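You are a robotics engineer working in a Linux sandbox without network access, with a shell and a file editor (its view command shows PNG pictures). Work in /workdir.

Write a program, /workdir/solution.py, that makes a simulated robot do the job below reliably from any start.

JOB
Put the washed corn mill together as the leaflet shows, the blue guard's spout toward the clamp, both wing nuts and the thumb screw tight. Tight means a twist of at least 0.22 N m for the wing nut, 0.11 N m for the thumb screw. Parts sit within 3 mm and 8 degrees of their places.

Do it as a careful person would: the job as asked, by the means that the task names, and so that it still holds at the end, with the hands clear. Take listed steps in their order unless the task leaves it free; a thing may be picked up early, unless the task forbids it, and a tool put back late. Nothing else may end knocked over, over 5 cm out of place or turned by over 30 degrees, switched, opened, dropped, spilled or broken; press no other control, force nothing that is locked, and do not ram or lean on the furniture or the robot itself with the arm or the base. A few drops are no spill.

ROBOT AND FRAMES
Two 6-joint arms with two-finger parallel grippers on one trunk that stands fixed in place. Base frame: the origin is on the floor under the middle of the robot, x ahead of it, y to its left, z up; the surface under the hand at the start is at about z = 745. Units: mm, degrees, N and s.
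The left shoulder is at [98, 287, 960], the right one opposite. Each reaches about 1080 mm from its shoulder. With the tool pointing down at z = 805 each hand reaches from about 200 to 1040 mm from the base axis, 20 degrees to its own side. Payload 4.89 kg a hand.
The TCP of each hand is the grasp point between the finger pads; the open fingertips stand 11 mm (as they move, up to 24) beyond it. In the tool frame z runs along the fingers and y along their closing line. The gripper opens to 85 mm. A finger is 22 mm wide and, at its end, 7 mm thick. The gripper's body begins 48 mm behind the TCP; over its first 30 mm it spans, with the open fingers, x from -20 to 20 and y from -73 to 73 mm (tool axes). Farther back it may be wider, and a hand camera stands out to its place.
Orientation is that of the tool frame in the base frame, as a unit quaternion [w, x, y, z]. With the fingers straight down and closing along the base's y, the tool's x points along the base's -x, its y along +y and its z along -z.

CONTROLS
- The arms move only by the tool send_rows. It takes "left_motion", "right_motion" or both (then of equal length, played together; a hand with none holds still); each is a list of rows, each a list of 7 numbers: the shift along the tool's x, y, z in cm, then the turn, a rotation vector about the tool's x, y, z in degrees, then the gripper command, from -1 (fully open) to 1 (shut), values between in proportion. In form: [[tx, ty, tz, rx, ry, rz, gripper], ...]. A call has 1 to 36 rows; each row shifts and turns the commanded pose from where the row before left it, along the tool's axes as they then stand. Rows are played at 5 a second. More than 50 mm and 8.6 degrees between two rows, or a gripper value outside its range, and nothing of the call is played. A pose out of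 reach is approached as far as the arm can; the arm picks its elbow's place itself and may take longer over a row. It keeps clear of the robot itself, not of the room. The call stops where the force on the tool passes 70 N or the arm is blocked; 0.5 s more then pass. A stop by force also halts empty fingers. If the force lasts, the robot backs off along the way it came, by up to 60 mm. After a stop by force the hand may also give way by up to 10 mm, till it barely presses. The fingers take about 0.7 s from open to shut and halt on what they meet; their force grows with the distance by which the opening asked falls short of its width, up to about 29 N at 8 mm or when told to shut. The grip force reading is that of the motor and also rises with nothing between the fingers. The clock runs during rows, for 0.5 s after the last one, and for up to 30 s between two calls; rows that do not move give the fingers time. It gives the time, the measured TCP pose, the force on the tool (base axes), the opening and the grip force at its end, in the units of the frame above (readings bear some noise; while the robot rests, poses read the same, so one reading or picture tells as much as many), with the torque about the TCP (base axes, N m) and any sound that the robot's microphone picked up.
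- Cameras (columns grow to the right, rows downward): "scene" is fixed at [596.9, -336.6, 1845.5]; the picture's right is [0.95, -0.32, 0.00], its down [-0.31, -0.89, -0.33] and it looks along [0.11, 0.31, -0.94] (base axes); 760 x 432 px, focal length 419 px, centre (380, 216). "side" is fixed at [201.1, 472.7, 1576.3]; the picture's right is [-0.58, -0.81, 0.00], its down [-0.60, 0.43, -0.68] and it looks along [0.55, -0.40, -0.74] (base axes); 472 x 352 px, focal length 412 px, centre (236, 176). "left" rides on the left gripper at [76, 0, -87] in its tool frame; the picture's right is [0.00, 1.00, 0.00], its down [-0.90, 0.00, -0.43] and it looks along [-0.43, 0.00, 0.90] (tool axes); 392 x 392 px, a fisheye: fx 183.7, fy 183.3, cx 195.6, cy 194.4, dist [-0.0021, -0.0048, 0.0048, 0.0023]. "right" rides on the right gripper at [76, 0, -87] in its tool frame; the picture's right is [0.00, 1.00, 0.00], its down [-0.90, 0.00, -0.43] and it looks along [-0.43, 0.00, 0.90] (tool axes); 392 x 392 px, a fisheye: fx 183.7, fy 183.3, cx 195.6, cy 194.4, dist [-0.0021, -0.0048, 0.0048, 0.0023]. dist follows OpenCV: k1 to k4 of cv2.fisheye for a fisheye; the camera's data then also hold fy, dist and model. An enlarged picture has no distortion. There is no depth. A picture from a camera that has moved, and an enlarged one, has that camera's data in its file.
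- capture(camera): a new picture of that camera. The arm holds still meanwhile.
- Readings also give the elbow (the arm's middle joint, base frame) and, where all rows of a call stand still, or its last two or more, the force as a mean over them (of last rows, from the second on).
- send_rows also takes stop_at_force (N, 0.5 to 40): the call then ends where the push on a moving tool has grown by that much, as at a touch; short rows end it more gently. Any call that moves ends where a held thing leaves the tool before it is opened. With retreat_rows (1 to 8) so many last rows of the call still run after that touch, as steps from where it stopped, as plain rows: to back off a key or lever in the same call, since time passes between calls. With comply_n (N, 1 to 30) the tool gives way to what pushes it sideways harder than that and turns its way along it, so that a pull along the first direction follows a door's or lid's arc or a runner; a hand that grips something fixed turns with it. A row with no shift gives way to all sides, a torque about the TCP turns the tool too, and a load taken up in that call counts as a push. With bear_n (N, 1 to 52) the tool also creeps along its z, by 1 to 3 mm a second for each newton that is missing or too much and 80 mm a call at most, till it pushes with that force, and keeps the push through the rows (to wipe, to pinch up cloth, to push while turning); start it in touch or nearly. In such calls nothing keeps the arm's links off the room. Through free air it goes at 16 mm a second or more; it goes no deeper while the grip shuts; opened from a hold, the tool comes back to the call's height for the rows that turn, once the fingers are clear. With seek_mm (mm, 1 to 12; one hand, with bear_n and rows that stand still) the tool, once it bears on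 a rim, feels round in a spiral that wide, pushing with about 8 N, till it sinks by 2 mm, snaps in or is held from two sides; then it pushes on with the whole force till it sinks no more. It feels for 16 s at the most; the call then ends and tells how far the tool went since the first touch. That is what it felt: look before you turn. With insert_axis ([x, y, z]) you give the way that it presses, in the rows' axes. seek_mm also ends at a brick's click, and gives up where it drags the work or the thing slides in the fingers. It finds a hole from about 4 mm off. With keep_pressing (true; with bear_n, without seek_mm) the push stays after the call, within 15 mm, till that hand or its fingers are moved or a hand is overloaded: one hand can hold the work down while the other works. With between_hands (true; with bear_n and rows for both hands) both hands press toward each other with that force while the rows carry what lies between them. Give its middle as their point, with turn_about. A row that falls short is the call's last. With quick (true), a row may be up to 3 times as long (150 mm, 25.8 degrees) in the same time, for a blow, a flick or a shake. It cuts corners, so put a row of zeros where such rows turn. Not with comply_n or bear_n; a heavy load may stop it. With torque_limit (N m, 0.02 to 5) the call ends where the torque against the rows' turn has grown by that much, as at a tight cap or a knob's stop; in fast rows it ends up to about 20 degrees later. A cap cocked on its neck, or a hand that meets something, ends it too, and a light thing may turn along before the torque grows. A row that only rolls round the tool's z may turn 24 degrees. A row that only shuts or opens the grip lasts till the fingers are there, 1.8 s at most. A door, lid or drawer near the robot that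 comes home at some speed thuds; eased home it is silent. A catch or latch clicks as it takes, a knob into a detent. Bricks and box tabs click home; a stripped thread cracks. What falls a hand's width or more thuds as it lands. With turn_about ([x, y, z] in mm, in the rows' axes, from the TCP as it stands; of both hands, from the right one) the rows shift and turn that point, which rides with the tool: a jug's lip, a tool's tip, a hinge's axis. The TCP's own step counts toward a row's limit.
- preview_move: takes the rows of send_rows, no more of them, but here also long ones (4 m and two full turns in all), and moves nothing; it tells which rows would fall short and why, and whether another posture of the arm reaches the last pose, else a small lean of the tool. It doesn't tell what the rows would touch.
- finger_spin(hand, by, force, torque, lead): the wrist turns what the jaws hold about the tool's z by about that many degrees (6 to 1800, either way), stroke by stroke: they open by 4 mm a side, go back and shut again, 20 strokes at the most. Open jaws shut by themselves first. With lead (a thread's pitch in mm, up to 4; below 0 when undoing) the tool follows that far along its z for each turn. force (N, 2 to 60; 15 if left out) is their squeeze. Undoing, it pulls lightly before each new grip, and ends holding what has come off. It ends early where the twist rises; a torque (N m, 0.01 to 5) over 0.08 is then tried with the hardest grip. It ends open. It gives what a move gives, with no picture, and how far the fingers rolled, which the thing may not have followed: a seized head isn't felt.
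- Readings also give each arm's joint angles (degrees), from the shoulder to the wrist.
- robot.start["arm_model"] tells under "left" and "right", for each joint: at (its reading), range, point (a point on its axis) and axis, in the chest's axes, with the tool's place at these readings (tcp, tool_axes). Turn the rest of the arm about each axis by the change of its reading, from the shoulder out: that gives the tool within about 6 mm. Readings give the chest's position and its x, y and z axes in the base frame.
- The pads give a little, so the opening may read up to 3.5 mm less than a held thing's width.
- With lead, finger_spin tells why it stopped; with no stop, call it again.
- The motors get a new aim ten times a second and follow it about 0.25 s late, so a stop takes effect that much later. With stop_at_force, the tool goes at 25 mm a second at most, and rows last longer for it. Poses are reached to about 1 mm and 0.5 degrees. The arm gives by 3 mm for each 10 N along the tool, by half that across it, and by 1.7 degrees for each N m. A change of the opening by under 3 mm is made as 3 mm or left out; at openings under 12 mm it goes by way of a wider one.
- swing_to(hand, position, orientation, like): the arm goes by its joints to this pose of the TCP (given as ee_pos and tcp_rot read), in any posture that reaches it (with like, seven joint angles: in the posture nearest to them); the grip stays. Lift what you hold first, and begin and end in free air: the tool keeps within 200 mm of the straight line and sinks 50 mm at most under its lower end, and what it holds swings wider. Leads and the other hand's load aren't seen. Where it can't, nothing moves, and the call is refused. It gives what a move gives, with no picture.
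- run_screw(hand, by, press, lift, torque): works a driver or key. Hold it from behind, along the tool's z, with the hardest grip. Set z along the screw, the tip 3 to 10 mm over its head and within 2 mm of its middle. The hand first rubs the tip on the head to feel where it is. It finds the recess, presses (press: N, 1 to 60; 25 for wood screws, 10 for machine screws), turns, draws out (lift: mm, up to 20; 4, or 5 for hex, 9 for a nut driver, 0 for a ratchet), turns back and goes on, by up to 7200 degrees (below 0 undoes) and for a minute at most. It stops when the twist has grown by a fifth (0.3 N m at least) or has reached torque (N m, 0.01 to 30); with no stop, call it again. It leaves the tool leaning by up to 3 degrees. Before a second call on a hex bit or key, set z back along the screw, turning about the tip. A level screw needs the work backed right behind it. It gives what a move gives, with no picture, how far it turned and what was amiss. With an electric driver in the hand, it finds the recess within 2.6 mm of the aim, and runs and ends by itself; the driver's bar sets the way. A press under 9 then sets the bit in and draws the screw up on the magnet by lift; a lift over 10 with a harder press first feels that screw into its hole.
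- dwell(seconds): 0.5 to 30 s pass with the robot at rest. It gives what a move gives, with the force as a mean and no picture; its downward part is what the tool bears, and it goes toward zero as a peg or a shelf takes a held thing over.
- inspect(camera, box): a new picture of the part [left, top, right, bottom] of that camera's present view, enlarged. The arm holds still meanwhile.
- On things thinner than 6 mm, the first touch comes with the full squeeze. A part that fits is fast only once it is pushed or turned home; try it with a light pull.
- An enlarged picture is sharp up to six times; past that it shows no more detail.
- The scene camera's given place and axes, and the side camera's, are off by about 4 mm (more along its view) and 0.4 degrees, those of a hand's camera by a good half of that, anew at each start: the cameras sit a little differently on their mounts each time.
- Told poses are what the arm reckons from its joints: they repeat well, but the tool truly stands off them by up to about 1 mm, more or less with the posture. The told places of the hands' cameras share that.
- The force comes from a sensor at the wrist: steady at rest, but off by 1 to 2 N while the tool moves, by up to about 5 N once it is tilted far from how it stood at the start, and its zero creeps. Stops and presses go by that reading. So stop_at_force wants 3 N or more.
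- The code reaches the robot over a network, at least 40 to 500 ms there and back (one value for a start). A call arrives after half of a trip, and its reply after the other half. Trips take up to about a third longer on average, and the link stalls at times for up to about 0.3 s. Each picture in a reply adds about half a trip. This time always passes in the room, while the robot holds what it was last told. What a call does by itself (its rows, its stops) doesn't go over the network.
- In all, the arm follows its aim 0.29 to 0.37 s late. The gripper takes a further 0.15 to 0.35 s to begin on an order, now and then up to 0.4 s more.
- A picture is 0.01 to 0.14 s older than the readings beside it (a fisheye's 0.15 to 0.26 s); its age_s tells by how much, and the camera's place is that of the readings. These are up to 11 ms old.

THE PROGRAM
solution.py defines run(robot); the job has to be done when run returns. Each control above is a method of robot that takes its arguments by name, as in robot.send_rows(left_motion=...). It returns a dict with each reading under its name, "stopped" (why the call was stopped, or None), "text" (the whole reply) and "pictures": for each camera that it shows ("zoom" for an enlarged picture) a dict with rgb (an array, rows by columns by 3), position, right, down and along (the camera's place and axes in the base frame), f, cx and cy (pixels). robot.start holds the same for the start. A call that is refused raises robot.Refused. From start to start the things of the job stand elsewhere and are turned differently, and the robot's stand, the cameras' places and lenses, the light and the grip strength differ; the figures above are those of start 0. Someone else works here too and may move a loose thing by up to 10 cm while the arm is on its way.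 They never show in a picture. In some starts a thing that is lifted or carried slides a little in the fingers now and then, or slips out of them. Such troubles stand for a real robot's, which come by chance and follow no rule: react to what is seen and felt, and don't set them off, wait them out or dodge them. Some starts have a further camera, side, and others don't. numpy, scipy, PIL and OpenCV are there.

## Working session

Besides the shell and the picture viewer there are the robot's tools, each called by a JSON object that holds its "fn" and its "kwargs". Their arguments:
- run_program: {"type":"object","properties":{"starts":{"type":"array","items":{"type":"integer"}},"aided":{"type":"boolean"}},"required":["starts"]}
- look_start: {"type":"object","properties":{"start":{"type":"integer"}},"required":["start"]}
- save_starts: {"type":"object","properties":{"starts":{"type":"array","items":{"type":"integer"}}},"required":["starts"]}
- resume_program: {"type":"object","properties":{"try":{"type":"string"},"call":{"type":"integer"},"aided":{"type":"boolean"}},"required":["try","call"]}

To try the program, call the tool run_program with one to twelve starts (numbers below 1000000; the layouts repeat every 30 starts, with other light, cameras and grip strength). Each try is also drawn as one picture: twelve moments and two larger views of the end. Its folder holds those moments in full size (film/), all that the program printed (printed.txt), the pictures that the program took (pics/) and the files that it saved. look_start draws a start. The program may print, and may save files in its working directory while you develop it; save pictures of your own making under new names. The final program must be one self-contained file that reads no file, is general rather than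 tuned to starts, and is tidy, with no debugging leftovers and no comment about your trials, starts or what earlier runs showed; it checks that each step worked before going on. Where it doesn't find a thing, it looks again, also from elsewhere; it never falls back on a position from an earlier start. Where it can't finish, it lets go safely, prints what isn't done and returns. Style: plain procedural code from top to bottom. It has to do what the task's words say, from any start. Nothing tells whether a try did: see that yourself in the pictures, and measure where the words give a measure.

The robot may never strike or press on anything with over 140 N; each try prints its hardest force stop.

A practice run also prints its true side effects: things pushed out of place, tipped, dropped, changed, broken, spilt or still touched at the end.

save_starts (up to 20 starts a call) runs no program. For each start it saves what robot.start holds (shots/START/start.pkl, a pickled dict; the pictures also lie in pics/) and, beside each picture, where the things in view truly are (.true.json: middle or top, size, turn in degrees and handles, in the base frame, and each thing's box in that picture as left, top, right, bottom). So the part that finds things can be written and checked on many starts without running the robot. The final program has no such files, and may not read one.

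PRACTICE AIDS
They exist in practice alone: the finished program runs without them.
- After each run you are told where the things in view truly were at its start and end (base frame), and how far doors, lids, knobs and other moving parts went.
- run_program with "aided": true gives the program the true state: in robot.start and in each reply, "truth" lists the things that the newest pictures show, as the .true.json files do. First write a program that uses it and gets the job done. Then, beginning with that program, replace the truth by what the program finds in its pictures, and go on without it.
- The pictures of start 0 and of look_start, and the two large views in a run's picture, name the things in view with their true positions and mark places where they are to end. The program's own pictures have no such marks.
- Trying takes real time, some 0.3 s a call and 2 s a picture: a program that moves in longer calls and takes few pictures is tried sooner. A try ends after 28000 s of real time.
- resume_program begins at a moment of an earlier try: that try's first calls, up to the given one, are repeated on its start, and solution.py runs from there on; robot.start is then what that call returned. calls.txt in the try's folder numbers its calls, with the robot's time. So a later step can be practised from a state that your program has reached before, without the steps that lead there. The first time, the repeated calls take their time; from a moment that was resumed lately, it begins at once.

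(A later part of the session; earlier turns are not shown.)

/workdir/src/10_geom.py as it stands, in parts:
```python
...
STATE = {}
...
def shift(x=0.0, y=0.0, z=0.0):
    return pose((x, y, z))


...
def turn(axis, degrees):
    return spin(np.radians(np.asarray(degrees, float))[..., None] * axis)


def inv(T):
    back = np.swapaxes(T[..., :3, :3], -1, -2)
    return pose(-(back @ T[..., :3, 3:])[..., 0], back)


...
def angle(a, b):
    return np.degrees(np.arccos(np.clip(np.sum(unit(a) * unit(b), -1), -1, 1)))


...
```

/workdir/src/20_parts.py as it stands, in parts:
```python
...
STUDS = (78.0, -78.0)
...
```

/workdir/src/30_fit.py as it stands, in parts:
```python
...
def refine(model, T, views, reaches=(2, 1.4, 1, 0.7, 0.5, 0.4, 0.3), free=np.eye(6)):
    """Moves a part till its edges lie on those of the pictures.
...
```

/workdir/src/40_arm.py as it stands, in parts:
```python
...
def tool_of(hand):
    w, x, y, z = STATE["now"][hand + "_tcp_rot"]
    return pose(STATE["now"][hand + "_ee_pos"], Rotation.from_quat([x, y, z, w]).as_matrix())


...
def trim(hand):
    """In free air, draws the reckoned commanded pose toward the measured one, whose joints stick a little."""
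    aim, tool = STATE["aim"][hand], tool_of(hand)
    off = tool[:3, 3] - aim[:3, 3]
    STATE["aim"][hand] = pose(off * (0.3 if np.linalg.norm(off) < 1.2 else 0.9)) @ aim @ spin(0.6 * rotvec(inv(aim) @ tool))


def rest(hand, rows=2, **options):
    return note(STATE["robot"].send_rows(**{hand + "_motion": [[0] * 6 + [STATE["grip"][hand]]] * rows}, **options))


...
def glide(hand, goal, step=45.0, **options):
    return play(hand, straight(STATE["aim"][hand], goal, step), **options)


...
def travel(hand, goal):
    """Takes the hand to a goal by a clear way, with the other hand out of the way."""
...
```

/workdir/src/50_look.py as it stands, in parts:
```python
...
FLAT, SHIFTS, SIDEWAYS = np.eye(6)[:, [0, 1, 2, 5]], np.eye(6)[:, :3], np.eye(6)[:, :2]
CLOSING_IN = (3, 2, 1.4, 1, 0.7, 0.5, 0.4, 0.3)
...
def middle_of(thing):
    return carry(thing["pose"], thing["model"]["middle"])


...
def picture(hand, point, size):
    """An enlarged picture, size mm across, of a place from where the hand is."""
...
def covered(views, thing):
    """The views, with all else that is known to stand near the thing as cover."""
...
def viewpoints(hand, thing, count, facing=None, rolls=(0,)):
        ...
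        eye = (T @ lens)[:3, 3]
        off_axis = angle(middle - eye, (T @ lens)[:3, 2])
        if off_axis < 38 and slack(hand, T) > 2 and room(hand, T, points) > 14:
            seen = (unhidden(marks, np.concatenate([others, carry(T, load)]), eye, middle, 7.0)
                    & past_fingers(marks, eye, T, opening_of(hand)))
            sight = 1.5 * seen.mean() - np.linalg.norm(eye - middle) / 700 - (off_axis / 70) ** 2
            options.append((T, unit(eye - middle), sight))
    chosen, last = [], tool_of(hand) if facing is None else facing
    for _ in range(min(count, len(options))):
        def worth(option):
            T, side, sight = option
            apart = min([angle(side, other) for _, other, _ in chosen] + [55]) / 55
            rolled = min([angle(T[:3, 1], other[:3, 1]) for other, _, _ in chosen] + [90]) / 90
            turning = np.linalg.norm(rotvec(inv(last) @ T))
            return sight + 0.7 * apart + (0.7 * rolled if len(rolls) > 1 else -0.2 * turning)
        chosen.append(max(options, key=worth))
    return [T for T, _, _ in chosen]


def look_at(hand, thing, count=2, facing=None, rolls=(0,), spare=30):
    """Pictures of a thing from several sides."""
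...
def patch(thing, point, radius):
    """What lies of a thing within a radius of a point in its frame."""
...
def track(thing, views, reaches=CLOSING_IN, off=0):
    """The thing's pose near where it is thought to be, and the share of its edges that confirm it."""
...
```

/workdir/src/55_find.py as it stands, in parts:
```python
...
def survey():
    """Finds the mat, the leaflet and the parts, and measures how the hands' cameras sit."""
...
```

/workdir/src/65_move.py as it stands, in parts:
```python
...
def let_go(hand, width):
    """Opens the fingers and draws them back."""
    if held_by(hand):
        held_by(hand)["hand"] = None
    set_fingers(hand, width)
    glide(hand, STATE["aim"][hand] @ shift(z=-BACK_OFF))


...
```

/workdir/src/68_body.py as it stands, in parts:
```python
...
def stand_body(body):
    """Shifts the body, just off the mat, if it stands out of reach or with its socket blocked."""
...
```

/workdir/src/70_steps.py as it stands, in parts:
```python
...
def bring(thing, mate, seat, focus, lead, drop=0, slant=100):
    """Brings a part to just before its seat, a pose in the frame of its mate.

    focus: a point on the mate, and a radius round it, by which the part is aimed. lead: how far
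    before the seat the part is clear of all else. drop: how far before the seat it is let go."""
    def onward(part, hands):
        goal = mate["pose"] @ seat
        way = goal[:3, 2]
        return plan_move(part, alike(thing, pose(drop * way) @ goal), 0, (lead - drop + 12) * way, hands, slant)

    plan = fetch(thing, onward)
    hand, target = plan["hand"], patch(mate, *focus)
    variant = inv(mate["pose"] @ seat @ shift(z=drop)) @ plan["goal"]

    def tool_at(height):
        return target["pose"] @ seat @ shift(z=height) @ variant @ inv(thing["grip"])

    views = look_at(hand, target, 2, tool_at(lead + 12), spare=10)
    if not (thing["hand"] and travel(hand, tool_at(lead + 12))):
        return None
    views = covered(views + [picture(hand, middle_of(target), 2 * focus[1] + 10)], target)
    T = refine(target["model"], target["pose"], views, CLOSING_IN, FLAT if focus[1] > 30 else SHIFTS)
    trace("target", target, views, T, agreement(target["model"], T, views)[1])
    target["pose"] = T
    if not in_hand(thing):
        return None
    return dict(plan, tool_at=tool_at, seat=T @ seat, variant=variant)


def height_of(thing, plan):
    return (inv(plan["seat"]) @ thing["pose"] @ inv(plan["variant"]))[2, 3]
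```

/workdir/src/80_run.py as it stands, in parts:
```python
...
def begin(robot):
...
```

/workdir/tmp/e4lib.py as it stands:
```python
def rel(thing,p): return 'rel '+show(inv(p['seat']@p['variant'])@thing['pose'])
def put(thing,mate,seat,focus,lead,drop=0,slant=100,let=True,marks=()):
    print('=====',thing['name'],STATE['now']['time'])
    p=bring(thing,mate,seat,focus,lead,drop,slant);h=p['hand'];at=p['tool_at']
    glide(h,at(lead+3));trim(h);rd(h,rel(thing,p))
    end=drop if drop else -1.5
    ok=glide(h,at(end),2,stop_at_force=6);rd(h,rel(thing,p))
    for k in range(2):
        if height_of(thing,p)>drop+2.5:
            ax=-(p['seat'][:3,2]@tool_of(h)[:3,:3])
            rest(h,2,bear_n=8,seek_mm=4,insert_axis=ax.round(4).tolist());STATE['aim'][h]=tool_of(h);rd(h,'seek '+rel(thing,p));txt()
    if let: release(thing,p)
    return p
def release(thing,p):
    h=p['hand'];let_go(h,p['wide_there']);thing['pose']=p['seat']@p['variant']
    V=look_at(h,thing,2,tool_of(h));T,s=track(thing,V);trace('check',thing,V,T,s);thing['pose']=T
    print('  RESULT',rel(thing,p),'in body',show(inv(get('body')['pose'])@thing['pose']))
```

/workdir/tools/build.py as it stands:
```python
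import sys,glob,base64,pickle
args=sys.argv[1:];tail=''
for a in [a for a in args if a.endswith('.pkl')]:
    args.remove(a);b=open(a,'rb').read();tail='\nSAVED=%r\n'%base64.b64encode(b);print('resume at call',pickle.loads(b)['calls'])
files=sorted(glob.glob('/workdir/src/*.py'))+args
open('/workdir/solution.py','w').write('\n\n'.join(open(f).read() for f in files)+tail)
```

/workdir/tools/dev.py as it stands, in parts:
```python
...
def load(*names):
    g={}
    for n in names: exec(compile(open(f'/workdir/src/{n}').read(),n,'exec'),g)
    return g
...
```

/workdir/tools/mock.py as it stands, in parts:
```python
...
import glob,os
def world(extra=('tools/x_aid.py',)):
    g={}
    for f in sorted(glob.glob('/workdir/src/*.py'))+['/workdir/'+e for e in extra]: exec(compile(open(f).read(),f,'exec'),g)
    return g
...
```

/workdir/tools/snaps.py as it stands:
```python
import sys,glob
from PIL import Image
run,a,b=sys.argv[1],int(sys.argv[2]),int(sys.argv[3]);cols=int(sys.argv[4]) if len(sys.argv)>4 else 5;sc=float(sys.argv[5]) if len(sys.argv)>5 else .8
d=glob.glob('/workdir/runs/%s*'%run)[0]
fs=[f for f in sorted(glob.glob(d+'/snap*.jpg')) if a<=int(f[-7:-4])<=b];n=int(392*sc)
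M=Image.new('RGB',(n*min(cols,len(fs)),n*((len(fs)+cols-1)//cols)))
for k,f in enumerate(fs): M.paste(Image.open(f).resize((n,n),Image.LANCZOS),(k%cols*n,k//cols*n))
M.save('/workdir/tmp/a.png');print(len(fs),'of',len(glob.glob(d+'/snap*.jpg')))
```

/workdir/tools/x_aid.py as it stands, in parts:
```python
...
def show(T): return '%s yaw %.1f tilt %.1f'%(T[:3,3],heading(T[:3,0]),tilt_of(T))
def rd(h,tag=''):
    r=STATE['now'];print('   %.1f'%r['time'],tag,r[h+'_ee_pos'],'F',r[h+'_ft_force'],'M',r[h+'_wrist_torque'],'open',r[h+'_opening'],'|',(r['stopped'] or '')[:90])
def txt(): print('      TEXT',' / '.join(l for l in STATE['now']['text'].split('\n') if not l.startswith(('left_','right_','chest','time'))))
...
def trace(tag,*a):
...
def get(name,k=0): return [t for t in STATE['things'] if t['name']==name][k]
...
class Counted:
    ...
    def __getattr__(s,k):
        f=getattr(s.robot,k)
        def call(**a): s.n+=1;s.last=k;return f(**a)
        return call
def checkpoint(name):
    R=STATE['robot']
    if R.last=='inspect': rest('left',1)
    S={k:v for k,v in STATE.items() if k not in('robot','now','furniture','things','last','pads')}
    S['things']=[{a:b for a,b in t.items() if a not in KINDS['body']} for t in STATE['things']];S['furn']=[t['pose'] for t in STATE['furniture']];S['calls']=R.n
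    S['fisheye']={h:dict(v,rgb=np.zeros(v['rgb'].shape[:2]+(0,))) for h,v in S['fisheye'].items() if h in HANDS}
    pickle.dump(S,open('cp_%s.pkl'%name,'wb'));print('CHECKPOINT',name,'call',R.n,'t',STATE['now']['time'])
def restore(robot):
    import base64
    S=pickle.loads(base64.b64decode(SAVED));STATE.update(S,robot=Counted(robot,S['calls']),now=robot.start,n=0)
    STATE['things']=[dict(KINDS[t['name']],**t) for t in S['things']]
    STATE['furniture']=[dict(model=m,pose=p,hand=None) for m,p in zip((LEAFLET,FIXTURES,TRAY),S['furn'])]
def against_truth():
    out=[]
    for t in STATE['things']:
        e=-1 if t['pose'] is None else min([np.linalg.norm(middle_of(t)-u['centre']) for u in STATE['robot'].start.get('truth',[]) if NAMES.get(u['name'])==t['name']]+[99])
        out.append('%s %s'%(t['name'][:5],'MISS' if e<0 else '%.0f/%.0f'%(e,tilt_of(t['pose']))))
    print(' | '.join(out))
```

```bash
cd /workdir && cat runs/018_start16/printed.txt | cut -c1-220 | head -30; tail -25 runs/018_start16/calls.txt | cut -c1-250
```

```text
  30.4 overview bench [816.72 -36.36 754.  ] yaw -0.2 tilt 0.0 leaflet [203.41 -47.11  -9.  ] yaw 3.1 tilt 0.0
 148.2 mount   left [-0.56  1.17  1.58] [ 0.14  0.21 -0.01] [747.19 -14.13 754.17] [0.71 0.7  0.71 0.73] 0.6423098522032824
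 174.5 mount   right [1.04 0.33 0.05] [-0.03  0.03 -0.23] [746.69 -14.34 752.83] [0.78 0.77 0.76 0.72] 0.6423068656902788
 174.5 scanned bench [815.41 -39.97 752.83] yaw -0.1 tilt 0.0 leaflet [198.31 -41.7   -2.9 ] yaw 2.0 tilt 0.0
body 1/0 | hoppe 1/91 | yoke 1/0 | auger 0/90 | guard 1/0 | hub b 1/0 | ring  1/0 | thumb 99/106 | wing  1/9 | wing  1/0 | cup 1/0 | thrus 1/0 | sleev 1/0 | sleev 1/0 | sprin 2/0 | washe 1/6 | washe 1/0
CHECKPOINT auger call 104 t 205.6
===== auger 205.6
 212.3 locate  auger [ 818.83 -252.3   770.18] yaw 159.3 tilt 90.7 moved [-1.35  0.37  0.43] [ -59.  -160.5    0.7] share 0.52 2
 212.3 plan    auger right pick [ 853.52 -148.54  784.07] yaw -119.2 tilt 146.1 place [732.41 -21.28 871.96] yaw -154.5 tilt 120.0 wide 35 35 cost 7.4
 219.0 before  auger [ 819.87 -252.15  770.18] yaw 159.3 tilt 90.7 moved [1.03 0.15 0.  ] [0. 0. 0.] share 0.50 1
   223.3 shut off [0.46 0.04 0.22] want 13.0 [853.3, -148.9, 784.2] F [-1.0, 0.2, 1.2] M [-0.01, -0.08, 0.03] open 12.1 | 
 224.4 held    auger steady [-0.55  0.36 -0.  ] [15.06 -0.07  9.76] 502 0.63 | slid [-0.75  0.37  1.23] [15.69 -0.24 10.06] 536 0.67
 234.9 target  body [746.52 -14.4  753.25] yaw -178.7 tilt 0.0 moved [-0.17 -0.06  0.43] [ 0.   0.  -0.3] share 0.43 3
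 234.9 held    auger steady [-1.01 -0.43  0.  ] [ 0.25  0.02 -0.63] 473 0.59 | slid [-1.   -0.41  1.35] [ 4.48 -0.73  1.88] 493 0.62
   236.9 rel [-0.37 -0.21 91.21] yaw 0.2 tilt 0.5 [731.4, -22.0, 954.7] F [2.1, 0.2, -1.5] M [-0.12, 0.23, 0.09] open 12.1 | 
   246.9 rel [ 0.13 -0.81  6.35] yaw -0.2 tilt 0.3 [732.4, -21.9, 869.9] F [2.3, 0.1, -1.5] M [-0.13, 0.29, 0.12] open 12.1 | 
 253.9 check   auger [746.5  -15.42 762.13] yaw 117.0 tilt 0.0 moved [-0.02 -0.96  5.88] [ 0.   0.  -4.2] share 0.62 2
  RESULT rel [-0.85  0.54  5.88] yaw -4.2 tilt 0.0 in body [0.22 1.07 9.31] yaw -64.6 tilt 0.0
CHECKPOINT ring call 133 t 255.3
===== ring burr 255.3
 266.6 option  tilt 0 length 1255 share 0.59
 266.6 option  tilt 180 length 743 share 0.57
 266.6 locate  ring burr [798.28 367.94 754.25] yaw -5.7 tilt 0.0 moved [-0.43  0.13 -0.18] [0.  0.  0.1] share 0.59 2
 266.6 plan    ring burr left pick [798.28 367.94 776.98] yaw -155.7 tilt 180.0 place [746.69 -14.43 860.55] yaw 151.6 tilt 180.0 wide 69 69 cost 1.2
 271.4 before  ring burr [798.12 368.32 754.25] yaw -5.7 tilt 0.0 moved [-0.16  0.39  0.  ] [0. 0. 0.] share 0.72 1
   276.5 shut off [ 0.43 -0.28  0.68] want 47.0 [798.1, 367.5, 776.5] F [-0.2, -0.4, 0.1] M [0.07, -0.02, 0.0] open 47.1 | 
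 277.4 held    ring burr steady [-0.02 -0.07 -0.  ] [ 0.45 -0.02  0.3 ] 547 0.61 | slid [ 0.37 -0.08 -0.53] [ 0.44 -0.24  0.3 ] 581 0.65
Traceback (most recent call last):
127 248.2 s send_rows
128 249.1 s send_rows
129 252.6 s send_rows
130 252.7 s inspect
131 253.9 s send_rows
132 254.1 s inspect
133 255.3 s send_rows
134 260.1 s send_rows
135 263.8 s send_rows
136 264.0 s inspect
137 266.6 s send_rows
138 266.7 s inspect
139 268.9 s send_rows
140 271.4 s send_rows
141 271.5 s inspect
142 272.7 s send_rows
143 274.4 s send_rows
144 276.5 s send_rows
145 277.4 s send_rows
146 277.5 s inspect
147 281.9 s send_rows
148 282.0 s inspect
149 284.1 s send_rows
150 284.2 s inspect
151 285.6 s send_rows
```

View /workdir/runs/018_start16/film.png

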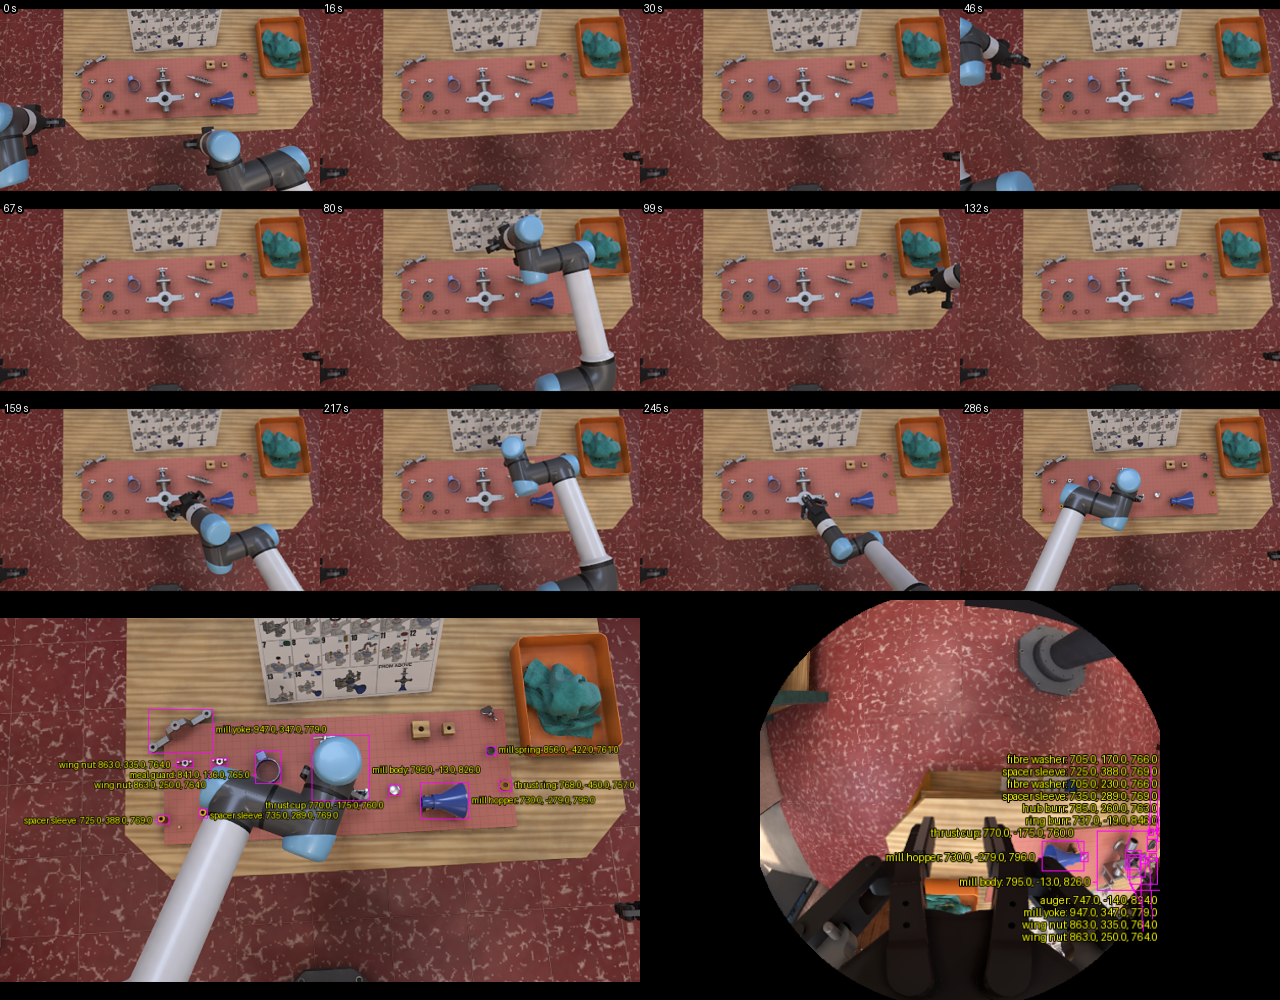

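```bash
cd /workdir && python3 - <<'E'
import re
s=open('tools/x_aid.py').read()
s=s.replace("""        def call(**a): s.n+=1;s.last=k;return f(**a)""","""        def call(**a):
            s.n+=1;s.last=k;r=f(**a)
            if r.get('stopped') and 'stop_at_force' not in a: print('   call',s.n,'STOPPED',r['stopped'][:200])
            return r""")
open('tools/x_aid.py','w').write(s)
E
cat > tmp/e5.py <<'E'
def run(robot):
    restore(robot)
    a=get('auger');b=get('body');a['pose']=b['pose']@shift(z=3)@turn(Z,-64.6)
    put(get('ring burr'),b,shift(z=85),((0,0,87),40),54)
    checkpoint('hub')
    put(get('hub burr'),a,shift(z=91),((0,0,112),28),44)
    checkpoint('guard')
    put(get('guard'),b,shift(z=85),((0,0,87),50),54)
    checkpoint('thrust')
    put(get('thrust ring'),a,shift(z=110),((0,0,122),20),25)
    checkpoint('spring')
    put(get('spring'),a,shift(z=116),((0,0,125),18),19)
    checkpoint('cup')
    put(get('cup'),a,shift(z=130),((0,0,130),15),5)
    checkpoint('sleeves')
    for k,y in enumerate(STUDS): put(get('sleeve',k),b,shift(0,y,85),((0,y,130),22),60,20)
    checkpoint('yoke')
E
./py tools/build.py tools/x_aid.py tmp/e4lib.py tmp/e5.py runs/018_start16/cp_ring.pkl; ./py tools/snaps.py 018 1 20 5 0.7
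```

```text
resume at call 133
14 of 14
```

View /workdir/tmp/a.png

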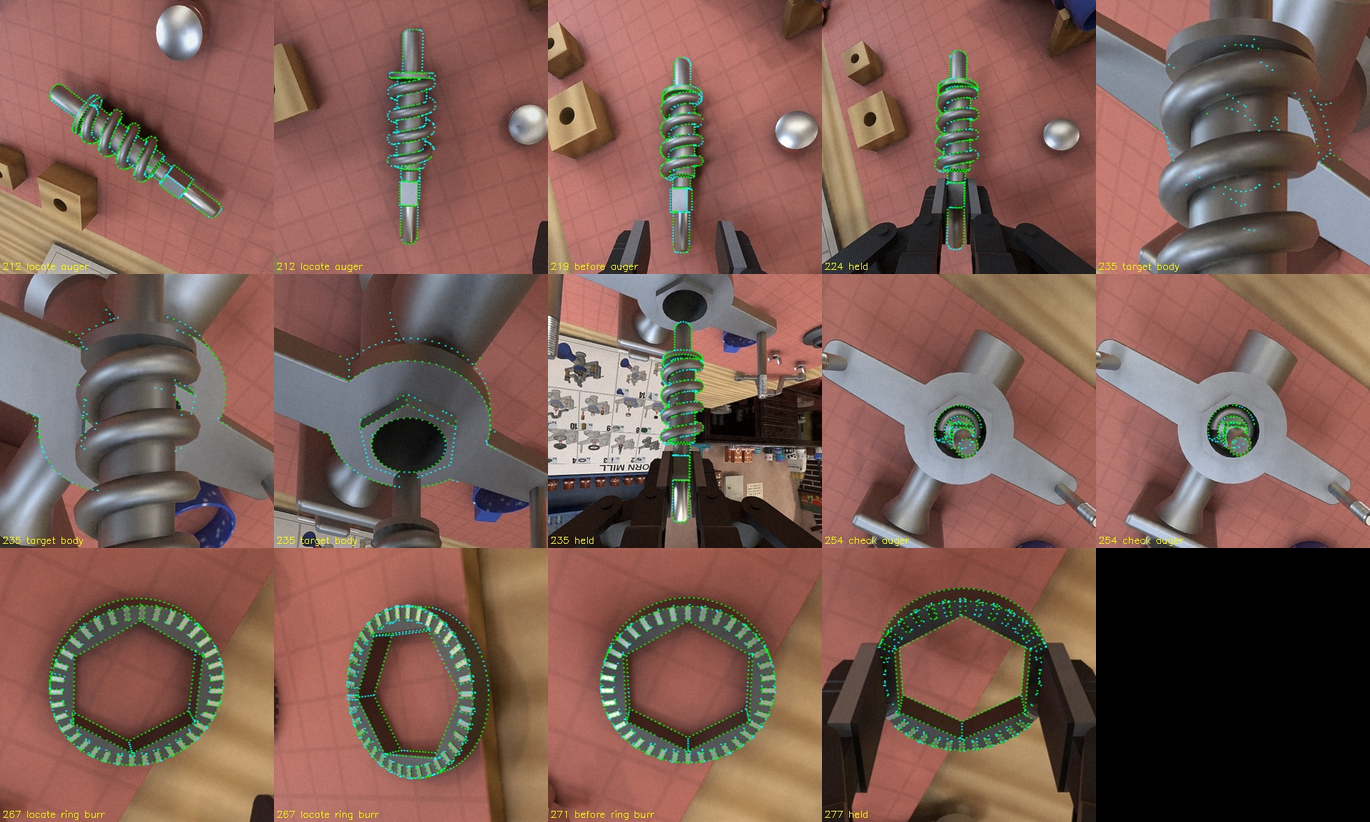

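{"fn": "resume_program", "kwargs": {"try": "018_start16", "call": 133, "aided": true}}

```text
start 16: the program crashed; ended at 284 s after 16 calls; force stops 0; side effects: none; picture: runs/019_start16/film.png
truly, at the start (base frame, mm): mill body middle [795.0, -13.0, 826.0], turned -178.0 degrees; auger middle [844.0, -190.0, 769.0], turned 160.0 degrees; ring burr middle [798.0, 368.0, 758.0], turned 54.0 degrees; hub burr middle [785.0, 260.0, 763.0], turned -90.0 degrees; meal guard middle [841.0, 136.0, 765.0], turned -159.0 degrees; thrust ring middle [768.0, -450.0, 757.0], turned -149.0 degrees; mill spring middle [856.0, -422.0, 761.0], turned -164.0 degrees; thrust cup middle [770.0, -175.0, 760.0], turned -34.0 degrees; mill yoke middle [947.0, 347.0, 779.0], turned -149.0 degrees; spacer sleeve middle [735.0, 289.0, 769.0], turned -1.0 degrees; fibre washer middle [705.0, 230.0, 766.0], turned -90.0 degrees; spacer sleeve middle [725.0, 388.0, 769.0], turned -163.0 degrees; fibre washer middle [705.0, 170.0, 766.0], turned -90.0 degrees; mill hopper middle [730.0, -279.0, 796.0], turned 90.0 degrees; wing nut middle [863.0, 335.0, 764.0], turned -90.0 degrees; wing nut middle [863.0, 250.0, 764.0], turned -90.0 degrees
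truly, at the end (base frame, mm): mill body middle [795.0, -13.0, 826.0], turned -178.0 degrees; auger middle [747.0, -14.0, 824.0], turned 118.0 degrees; ring burr middle [678.0, -53.0, 758.0], turned 126.0 degrees; hub burr middle [785.0, 260.0, 763.0], turned -90.0 degrees; meal guard middle [841.0, 136.0, 765.0], turned -159.0 degrees; thrust ring middle [768.0, -450.0, 757.0], turned -149.0 degrees; mill spring middle [856.0, -422.0, 761.0], turned -164.0 degrees; thrust cup middle [770.0, -175.0, 760.0], turned -34.0 degrees; mill yoke middle [947.0, 347.0, 779.0], turned -149.0 degrees; spacer sleeve middle [735.0, 289.0, 769.0], turned -1.0 degrees; fibre washer middle [705.0, 230.0, 766.0], turned -90.0 degrees; spacer sleeve middle [725.0, 388.0, 769.0], turned -163.0 degrees; fibre washer middle [705.0, 170.0, 766.0], turned -90.0 degrees; mill hopper middle [730.0, -279.0, 796.0], turned 90.0 degrees; wing nut middle [863.0, 335.0, 764.0], turned -90.0 degrees; wing nut middle [863.0, 250.0, 764.0], turned -90.0 degrees
===== ring burr 255.3
 266.5 option  tilt 0 length 1472 share 0.69
 266.5 option  tilt 180 length 829 share 0.63
 266.5 locate  ring burr [798.32 368.25 754.46] yaw -5.7 tilt 0.0 moved [-0.39  0.44  0.03] [0.  0.  0.1] share 0.69 2
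 266.5 plan    ring burr left pick [798.32 368.25 777.19] yaw -155.7 tilt 180.0 place [746.69 -14.43 860.55] yaw 151.6 tilt 180.0 wide 69 69 cost 1.2
 271.2 before  ring burr [798.16 368.06 754.46] yaw -5.7 tilt 0.0 moved [-0.16 -0.18  0.  ] [0. 0. 0.] share 0.73 1
   276.2 shut off [ 0.4  -0.09  0.09] want 47.0 [798.0, 368.0, 777.2] F [-0.3, -0.7, -0.3] M [0.12, -0.02, 0.0] open 47.1 | 
 277.2 held    ring burr steady [-0.51  0.18 -0.  ] [0.31 0.03 0.  ] 510 0.57 | slid [-0.01  0.15 -0.65] [ 0.16 -0.37  0.  ] 564 0.63
   call 147 STOPPED stopped in row 17 (left hand): the held thing left the tool; the commanded pose is now the measured one
Traceback (most recent call last):
  File "solution.py", line 1602, in run
    put(get('ring burr'),b,shift(z=85),((0,0,87),40),54)
    ~~~^^^^^^^^^^^^^^^^^^^^^^^^^^^^^^^^^^^^^^^^^^^^^^^^^
  File "solution.py", line 1583, in put
    p=bring(thing,mate,seat,focus,lead,drop,slant);h=p['hand'];at=p['tool_at']
                                                     ~^^^^^^^^
TypeError: 'NoneType' object is not subscriptable
```

```bash
cd /workdir; ls -la --time-style=full-iso runs/018_start16 | head -40; ls -la --time-style=full-iso runs/019_start16 | head -8; ls -la --time-style=full-iso runs/01[5-7]*/film.png
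```

```text
total 17752
drwxr-xr-x  4 agent agent     4096 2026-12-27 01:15:25.312925766 +0000 .
drwxr-xr-x 36 agent agent     4096 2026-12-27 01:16:30.844928530 +0000 ..
-rw-r--r--  1 agent agent     3000 1970-01-01 00:00:00.000000000 +0000 calls.txt
-rw-r--r--  1 agent agent     5929 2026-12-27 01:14:19.497820303 +0000 cp_auger.pkl
-rw-r--r--  1 agent agent     6135 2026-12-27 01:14:56.473355590 +0000 cp_ring.pkl
drwxr-xr-x  2 agent agent     4096 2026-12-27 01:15:25.288925765 +0000 film
-rw-r--r--  1 agent agent  1513722 1970-01-01 00:00:00.000000000 +0000 film.png
-rw-r--r--  1 agent agent  1911412 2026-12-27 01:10:31.507350962 +0000 overview.pkl
drwxr-xr-x  2 agent agent     4096 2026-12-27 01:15:13.506659633 +0000 pics
-rw-r--r--  1 agent agent     3521 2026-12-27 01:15:14.420925306 +0000 printed.txt
-rw-r--r--  1 agent agent 13848984 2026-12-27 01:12:01.304917161 +0000 scanned.pkl
-rw-r--r--  1 agent agent    51470 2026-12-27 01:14:25.915916274 +0000 snap001.jpg
-rw-r--r--  1 agent agent    47463 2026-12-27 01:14:25.917313425 +0000 snap002.jpg
-rw-r--r--  1 agent agent    51262 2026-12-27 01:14:30.121407662 +0000 snap003.jpg
-rw-r--r--  1 agent agent    52675 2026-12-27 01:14:33.958145556 +0000 snap004.jpg
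-rw-r--r--  1 agent agent    49242 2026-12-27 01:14:42.592519352 +0000 snap005.jpg
-rw-r--r--  1 agent agent    49971 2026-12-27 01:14:42.593726533 +0000 snap006.jpg
-rw-r--r--  1 agent agent    53195 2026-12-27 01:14:42.595174904 +0000 snap007.jpg
-rw-r--r--  1 agent agent    74177 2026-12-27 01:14:43.930733909 +0000 snap008.jpg
-rw-r--r--  1 agent agent    48591 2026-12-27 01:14:56.085062022 +0000 snap009.jpg
-rw-r--r--  1 agent agent    48997 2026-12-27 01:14:56.086260673 +0000 snap010.jpg
-rw-r--r--  1 agent agent    53925 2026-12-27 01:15:02.112321843 +0000 snap011.jpg
-rw-r--r--  1 agent agent    53396 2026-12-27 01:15:02.113525914 +0000 snap012.jpg
-rw-r--r--  1 agent agent    54623 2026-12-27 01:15:04.405440484 +0000 snap013.jpg
-rw-r--r--  1 agent agent    55996 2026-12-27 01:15:08.595146160 +0000 snap014.jpg
-rw-r--r--  1 agent agent    78916 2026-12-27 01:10:06.638970015 +0000 solution.py
total 1864
drwxr-xr-x  4 agent agent    4096 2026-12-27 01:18:28.516933493 +0000 .
drwxr-xr-x 36 agent agent    4096 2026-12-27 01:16:30.844928530 +0000 ..
-rw-r--r--  1 agent agent    2958 1970-01-01 00:00:00.000000000 +0000 calls.txt
drwxr-xr-x  2 agent agent    4096 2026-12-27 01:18:28.508933493 +0000 film
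-rw-r--r--  1 agent agent 1564141 1970-01-01 00:00:00.000000000 +0000 film.png
drwxr-xr-x  2 agent agent    4096 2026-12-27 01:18:18.481539038 +0000 pics
-rw-r--r--  1 agent agent    1519 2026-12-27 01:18:18.524933072 +0000 printed.txt
-rw-r--r-- 1 agent agent 1625764 1970-01-01 00:00:00.000000000 +0000 runs/015_start6/film.png
-rw-r--r-- 1 agent agent 1762678 1970-01-01 00:00:00.000000000 +0000 runs/016_start0/film.png
-rw-r--r-- 1 agent agent 1635459 1970-01-01 00:00:00.000000000 +0000 runs/016_start1/film.png
-rw-r--r-- 1 agent agent 1642233 1970-01-01 00:00:00.000000000 +0000 runs/016_start10/film.png
-rw-r--r-- 1 agent agent 1697114 1970-01-01 00:00:00.000000000 +0000 runs/016_start2/film.png
-rw-r--r-- 1 agent agent 1823897 1970-01-01 00:00:00.000000000 +0000 runs/016_start3/film.png
-rw-r--r-- 1 agent agent 1838257 1970-01-01 00:00:00.000000000 +0000 runs/016_start4/film.png
-rw-r--r-- 1 agent agent 1619066 1970-01-01 00:00:00.000000000 +0000 runs/016_start5/film.png
-rw-r--r-- 1 agent agent 1654709 1970-01-01 00:00:00.000000000 +0000 runs/016_start7/film.png
-rw-r--r-- 1 agent agent 1597284 1970-01-01 00:00:00.000000000 +0000 runs/016_start8/film.png
-rw-r--r-- 1 agent agent 1602991 1970-01-01 00:00:00.000000000 +0000 runs/016_start9/film.png
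-rw-r--r-- 1 agent agent 1814221 1970-01-01 00:00:00.000000000 +0000 runs/017_start11/film.png
-rw-r--r-- 1 agent agent 1716159 1970-01-01 00:00:00.000000000 +0000 runs/017_start13/film.png
-rw-r--r-- 1 agent agent 1623011 1970-01-01 00:00:00.000000000 +0000 runs/017_start17/film.png
-rw-r--r-- 1 agent agent 1832911 1970-01-01 00:00:00.000000000 +0000 runs/017_start19/film.png
-rw-r--r-- 1 agent agent 1841405 1970-01-01 00:00:00.000000000 +0000 runs/017_start3/film.png
```

```bash
cd /workdir && ./py - <<'E'
import pickle
s=pickle.load(open('shots/0/start.pkl','rb'))
for j in s['arm_model']['left']['joints'] if 'joints' in s['arm_model']['left'] else []: print(j['at'],j['range'])
print(s['arm_model']['left'].keys())
E
python3 - <<'E'
s=open('/workdir/src/50_look.py').read()
s=s.replace("""        chosen.append(max(options, key=worth))
""","""        chosen.append(max(options, key=worth))
        T, side, _ = chosen[-1]
        options = [o for o in options if angle(o[1], side) > 22 or angle(o[0][:3, 1], T[:3, 1]) > 45]
""").replace("""    for _ in range(min(count, len(options))):
""","""    while options and len(chosen) < count:
""")
open('/workdir/src/50_look.py','w').write(s)
s=open('/workdir/src/70_steps.py').read()
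a=s.index('    views = look_at(hand, target, 2');b=s.index('    trace("target"')
s=s[:a]+'''    if not travel(hand, tool_at(lead + 12)):
        return None
    views = covered([picture(hand, middle_of(target), 2 * focus[1] + 10)], target)
    T = refine(target["model"], target["pose"], views, CLOSING_IN, FLAT[:, [0, 1, 3]] if focus[1] > 25 else SIDEWAYS)
'''+s[b:]
open('/workdir/src/70_steps.py','w').write(s)
E
cat > tmp/e4lib.py <<'E'
def rel(thing,p): return 'rel '+show(inv(p['seat']@p['variant'])@thing['pose'])
def put(thing,mate,seat,focus,lead,drop=0,slant=100,let=True,marks=()):
    print('=====',thing['name'],STATE['now']['time'])
    for k in range(4):
        p=bring(thing,mate,seat,focus,lead,drop,slant)
        if p: break
    h=p['hand'];at=p['tool_at']
    glide(h,at(lead+3));trim(h)
    end=drop if drop else -1.5
    ok=glide(h,at(end),2,stop_at_force=6);rd(h,rel(thing,p))
    for k in range(2):
        if thing['hand'] and height_of(thing,p)>drop+2.5:
            ax=-(p['seat'][:3,2]@tool_of(h)[:3,:3])
            rest(h,2,bear_n=8,seek_mm=4,insert_axis=ax.round(4).tolist());STATE['aim'][h]=tool_of(h);rd(h,'seek '+rel(thing,p));txt()
    if let: release(thing,p)
    return p
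def release(thing,p):
    h=p['hand'];let_go(h,p['wide_there']);thing['pose']=p['seat']@p['variant']
    part=patch(thing,(0,0,112),28) if thing['name']=='auger' else thing
    V=look_at(h,part,2,tool_of(h));T,s=track(part,V);trace('check',part,V,T,s);thing['pose']=T
    print('  RESULT',rel(thing,p),'in body',show(inv(get('body')['pose'])@thing['pose']))
E
cat > tmp/e4.py <<'E'
def run(robot):
    begin(Counted(robot));survey();against_truth()
    a=get('auger');b=get('body')
    stand_body(b)
    checkpoint('auger')
    put(a,b,shift(z=3),((0,0,87),40),88,7)
    checkpoint('ring')
    put(get('ring burr'),b,shift(z=85),((0,0,87),40),54)
    checkpoint('hub')
    put(get('hub burr'),a,shift(z=91),((0,0,112),28),44)
    checkpoint('guard')
    put(get('guard'),b,shift(z=85),((0,0,87),50),54)
    checkpoint('thrust')
    put(get('thrust ring'),a,shift(z=110),((0,0,122),20),25)
    checkpoint('spring')
    put(get('spring'),a,shift(z=116),((0,0,125),18),19)
    checkpoint('cup')
    put(get('cup'),a,shift(z=130),((0,0,130),15),5)
    checkpoint('sleeves')
    for k,y in enumerate(STUDS): put(get('sleeve',k),b,shift(0,y,85),((0,y,130),22),60,20)
    checkpoint('yoke')
    put(get('yoke'),b,shift(z=115),((0,0,130),90),30)
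    checkpoint('washers')
    for k,y in enumerate(STUDS): put(get('washer',k),b,shift(0,y,124.5),((0,y,134),18),20,6)
    checkpoint('nuts')
E
./py tools/build.py tools/x_aid.py tmp/e4lib.py tmp/e4.py
```

```text
dict_keys(['at', 'range', 'point', 'axis', 'slides', 'tcp', 'tool_axes'])
```

{"fn": "run_program", "kwargs": {"starts": [9,12], "aided": true}}

```text
start 9: the program crashed; ended at 501 s after 252 calls; force stops 0; side effects: none; picture: runs/020_start9/film.png
truly, at the start (base frame, mm): mill body middle [836.0, -21.0, 826.0], turned -1.0 degrees; auger middle [827.0, -159.0, 769.0], turned 107.0 degrees; ring burr middle [902.0, 385.0, 758.0], turned -49.0 degrees; hub burr middle [884.0, 271.0, 763.0], turned -89.0 degrees; meal guard middle [896.0, 177.0, 765.0], turned -179.0 degrees; thrust ring middle [1017.0, -357.0, 757.0], turned 140.0 degrees; mill spring middle [963.0, -390.0, 761.0], turned -28.0 degrees; thrust cup middle [1067.0, -337.0, 760.0], turned 158.0 degrees; mill yoke middle [1048.0, 377.0, 779.0], turned -13.0 degrees; spacer sleeve middle [828.0, 398.0, 769.0], turned -30.0 degrees; fibre washer middle [804.0, 240.0, 766.0], turned -89.0 degrees; spacer sleeve middle [831.0, 340.0, 769.0], turned 156.0 degrees; fibre washer middle [805.0, 180.0, 766.0], turned -89.0 degrees; mill hopper middle [837.0, -269.0, 796.0], turned 91.0 degrees; wing nut middle [961.0, 348.0, 764.0], turned -89.0 degrees; wing nut middle [940.0, 244.0, 764.0], turned 76.0 degrees
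truly, at the end (base frame, mm): mill body middle [843.0, -36.0, 826.0], turned 151.0 degrees; auger middle [801.0, -13.0, 824.0], turned 150.0 degrees; ring burr middle [801.0, -12.0, 843.0], turned -90.0 degrees; hub burr middle [801.0, -12.0, 857.0], turned -115.0 degrees; meal guard middle [810.0, -17.0, 850.0], turned 150.0 degrees; thrust ring middle [1017.0, -357.0, 757.0], turned 140.0 degrees; mill spring middle [963.0, -390.0, 761.0], turned -28.0 degrees; thrust cup middle [1067.0, -337.0, 760.0], turned 158.0 degrees; mill yoke middle [1048.0, 377.0, 779.0], turned -13.0 degrees; spacer sleeve middle [828.0, 398.0, 769.0], turned -30.0 degrees; fibre washer middle [804.0, 240.0, 766.0], turned -89.0 degrees; spacer sleeve middle [831.0, 340.0, 769.0], turned 156.0 degrees; fibre washer middle [805.0, 180.0, 766.0], turned -89.0 degrees; mill hopper middle [837.0, -269.0, 796.0], turned 91.0 degrees; wing nut middle [961.0, 348.0, 764.0], turned -89.0 degrees; wing nut middle [940.0, 244.0, 764.0], turned 76.0 degrees
[ 0.08 -0.19  0.  ] [0. 0. 0.] share 0.83 1
   439.6 shut off [ 0.33 -0.59  0.31] want 60.7 [884.7, 174.8, 775.8] F [0.1, 0.4, 0.7] M [-0.02, 0.02, 0.0] open 62.5 | 
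 440.7 held    guard steady [-0.52 -0.15 -0.  ] [0.2 0.  0.2] 434 0.78 | slid [-0.41 -0.15 -0.17] [0.2 0.  0.2] 431 0.78
 444.6 target  body [800.14 -13.44 754.38] yaw 150.5 tilt 0.0 moved [-1.28 -0.6   0.  ] [ 0.   0.  -0.4] share 0.59 1
 444.6 held    guard steady [0.17 0.05 0.  ] [0.  0.  0.1] 436 0.79 | slid [ 0.35  0.05 -0.25] [0.01 0.22 0.1 ] 438 0.79
   453.9 rel [-0.05 -0.48 -0.25] yaw 0.2 tilt 0.2 [799.9, -12.7, 861.2] F [0.7, 0.1, 0.2] M [-0.02, 0.1, 0.0] open 62.5 | 
 461.0 check   guard [800.62 -12.94 837.96] yaw 150.6 tilt 0.0 moved [ 0.5   0.53 -1.42] [0.  0.  0.2] share 0.70 2
  RESULT rel [-0.17 -0.67 -1.42] yaw 0.2 tilt 0.0 in body [ 0.65  0.47 83.58] yaw -0.3 tilt 0.0
CHECKPOINT thrust call 229 t 462.9
===== thrust ring 462.9
 473.1 locate  thrust ring [1015.24 -357.79  755.87] yaw 23.2 tilt 1.7 moved [-1.3   0.54  1.94] [-0.1  1.7 -2. ] share 0.91 1
 478.4 locate  thrust ring [1158.77 -511.93  759.34] yaw 172.8 tilt 106.3 moved [ 0.09 -0.35  1.12] [-6.1  4.6 -3.5] share 0.00 0
 484.3 locate  thrust ring [1236.66 -515.84  764.03] yaw 160.9 tilt 96.7 moved [-0.06 -0.53  1.04] [-4.6  6.5 -2.7] share 0.00 0
 489.7 locate  thrust ring [1224.97 -512.9   766.93] yaw 159.8 tilt 96.1 moved [-0.22 -0.5   1.04] [-4.   6.5 -3.6] share 0.00 0
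 494.9 locate  thrust ring [1219.03 -504.22  759.85] yaw -19.5 tilt 95.5 moved [0.12 0.54 1.03] [ 4.4 -6.5 -2.9] share 0.00 0
Traceback (most recent call last):
  File "solution.py", line 1617, in run
    put(get('thrust ring'),a,shift(z=110),((0,0,122),20),25)
    ~~~^^^^^^^^^^^^^^^^^^^^^^^^^^^^^^^^^^^^^^^^^^^^^^^^^^^^^
  File "solution.py", line 1585, in put
    p=bring(thing,mate,seat,focus,lead,drop,slant)
  File "solution.py", line 1458, in bring
    plan = fetch(thing, onward)
  File "solution.py", line 1362, in fetch
    locate(thing, hand, None if plan is None else thing["pose"] @ plan["hold"])
    ~~~~~~^^^^^^^^^^^^^^^^^^^^^^^^^^^^^^^^^^^^^^^^^^^^^^^^^^^^^^^^^^^^^^^^^^^^^
  File "solution.py", line 1281, in locate
    raise RuntimeError(f"the {thing['name']} could not be found")
RuntimeError: the thrust ring could not be found

start 12: the program crashed; ended at 282 s after 153 calls; force stops 0; side effects: mill auger is still touched; picture: runs/020_start12/film.png
truly, at the start (base frame, mm): mill body middle [755.0, -47.0, 826.0], turned 5.0 degrees; auger middle [764.0, -262.0, 769.0], turned 57.0 degrees; ring burr middle [752.0, 344.0, 757.0], turned -97.0 degrees; hub burr middle [785.0, 210.0, 763.0], turned -90.0 degrees; meal guard middle [795.0, 115.0, 765.0], turned 180.0 degrees; thrust ring middle [864.0, -473.0, 757.0], turned -149.0 degrees; mill spring middle [726.0, -423.0, 761.0], turned -32.0 degrees; thrust cup middle [880.0, -212.0, 760.0], turned 34.0 degrees; mill yoke middle [962.0, 285.0, 779.0], turned 171.0 degrees; spacer sleeve middle [854.0, 330.0, 769.0], turned 168.0 degrees; fibre washer middle [705.0, 180.0, 766.0], turned -90.0 degrees; spacer sleeve middle [849.0, 234.0, 769.0], turned 144.0 degrees; fibre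 washer middle [705.0, 120.0, 766.0], turned -90.0 degrees; mill hopper middle [730.0, -329.0, 796.0], turned 90.0 degrees; wing nut middle [723.0, 252.0, 764.0], turned 19.0 degrees; wing nut middle [904.0, 92.0, 764.0], turned -15.0 degrees
truly, at the end (base frame, mm): mill body middle [741.0, -4.0, 826.0], turned -30.0 degrees; auger middle [764.0, -262.0, 798.0], turned 56.0 degrees; ring burr middle [752.0, 345.0, 757.0], turned -97.0 degrees; hub burr middle [785.0, 210.0, 763.0], turned -90.0 degrees; meal guard middle [795.0, 115.0, 765.0], turned 180.0 degrees; thrust ring middle [864.0, -473.0, 757.0], turned -150.0 degrees; mill spring middle [726.0, -423.0, 761.0], turned -32.0 degrees; thrust cup middle [880.0, -212.0, 760.0], turned 34.0 degrees; mill yoke middle [962.0, 285.0, 779.0], turned 171.0 degrees; spacer sleeve middle [854.0, 330.0, 769.0], turned 168.0 degrees; fibre washer middle [705.0, 180.0, 766.0], turned -90.0 degrees; spacer sleeve middle [849.0, 234.0, 769.0], turned 144.0 degrees; fibre washer middle [705.0, 120.0, 766.0], turned -90.0 degrees; mill hopper middle [730.0, -329.0, 796.0], turned 90.0 degrees; wing nut middle [723.0, 252.0, 764.0], turned 19.0 degrees; wing nut middle [904.0, 92.0, 764.0], turned -15.0 degrees
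 1/91 | guard 1/0 | hub b 1/0 | ring  1/19 | thumb 99/104 | wing  0/0 | wing  0/0 | cup 1/0 | thrus 1/0 | sleev 1/0 | sleev 0/0 | sprin 1/5 | washe 0/0 | washe 2/0
 167.3 plan    body left pick [747.45 -47.05 818.53] yaw -175.6 tilt 179.9 place [736.68  -1.79 818.46] yaw 150.0 tilt 180.0 wide 48 48 cost 3.1
 208.4 before  body [803.53 -43.05 753.72] yaw 4.4 tilt 0.1 moved [ 0.32 -0.19  0.  ] [0. 0. 0.] share 0.53 1
   213.1 shut off [ 0.36 -0.02  0.13] want 26.0 [747.1, -47.4, 818.4] F [1.0, -2.1, -0.1] M [0.03, 0.07, 0.0] open 27.2 | 
 226.9 locate  body [782.81 -28.41 753.81] yaw -29.8 tilt 0.0 moved [-2.11  1.19 -3.17] [ 0.1 -0.1  0. ] share 0.58 2
CHECKPOINT auger call 121 t 228.9
===== auger 228.9
 240.8 locate  auger [ 709.07 -221.83  768.04] yaw 56.4 tilt 90.1 moved [ 1.59  2.22 -0.77] [148.3 -95.7  -1.8] share 0.36 2
 254.9 locate  auger [ 707.94 -224.17  768.21] yaw 57.1 tilt 90.1 moved [1.32 1.88 1.77] [-84.4  54.6  -5.9] share 0.34 2
 268.1 locate  auger [ 708.45 -225.57  769.96] yaw 56.4 tilt 90.1 moved [ 1.   -1.13  0.58] [14.7 -8.7  1.7] share 0.45 2
 268.1 plan    auger right pick [ 797.95 -278.71  783.8 ] yaw 142.3 tilt 157.1 place [768.04 -28.47 867.77] yaw -179.8 tilt 105.0 wide 33 33 cost 5.7
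 275.1 before  auger [ 708.43 -224.86  769.96] yaw 56.4 tilt 90.1 moved [-0.02  0.71  0.  ] [0. 0. 0.] share 0.45 1
   279.1 shut off [ 0.74 -0.46 -0.41] want 11.4 [797.3, -278.7, 784.5] F [-1.2, -0.4, 0.1] M [0.01, -0.14, 0.04] open 12.0 | 
 280.0 held    auger steady [0.48 0.23 0.  ] [ 2.73 -0.03  1.06] 332 0.44 | slid [0.15 0.44 1.56] [3.25 0.07 0.95] 379 0.51
 280.0 held    auger steady [-0.    0.27 -0.  ] [-0.78  0.01 -0.54] 316 0.44 | slid [-0.32  0.25  1.47] [ 0.35 -0.03 -0.22] 373 0.50
 280.0 held    auger steady [ 1.08 -0.63  0.  ] [0.32 0.03 0.18] 374 0.50 | slid [ 1.04 -0.65  0.31] [0.07 0.59 0.15] 376 0.50
 280.0 held    auger steady [-0.07  0.11 -0.  ] [2.23 0.04 0.58] 373 0.50 | slid [-0.19  0.18  0.44] [0.74 0.59 0.12] 372 0.50
Traceback (most recent call last):
  File "solution.py", line 1609, in run
    put(a,b,shift(z=3),((0,0,87),40),88,7)
    ~~~^^^^^^^^^^^^^^^^^^^^^^^^^^^^^^^^^^^
  File "solution.py", line 1587, in put
    h=p['hand'];at=p['tool_at']
      ~^^^^^^^^
TypeError: 'NoneType' object is not subscriptable
```

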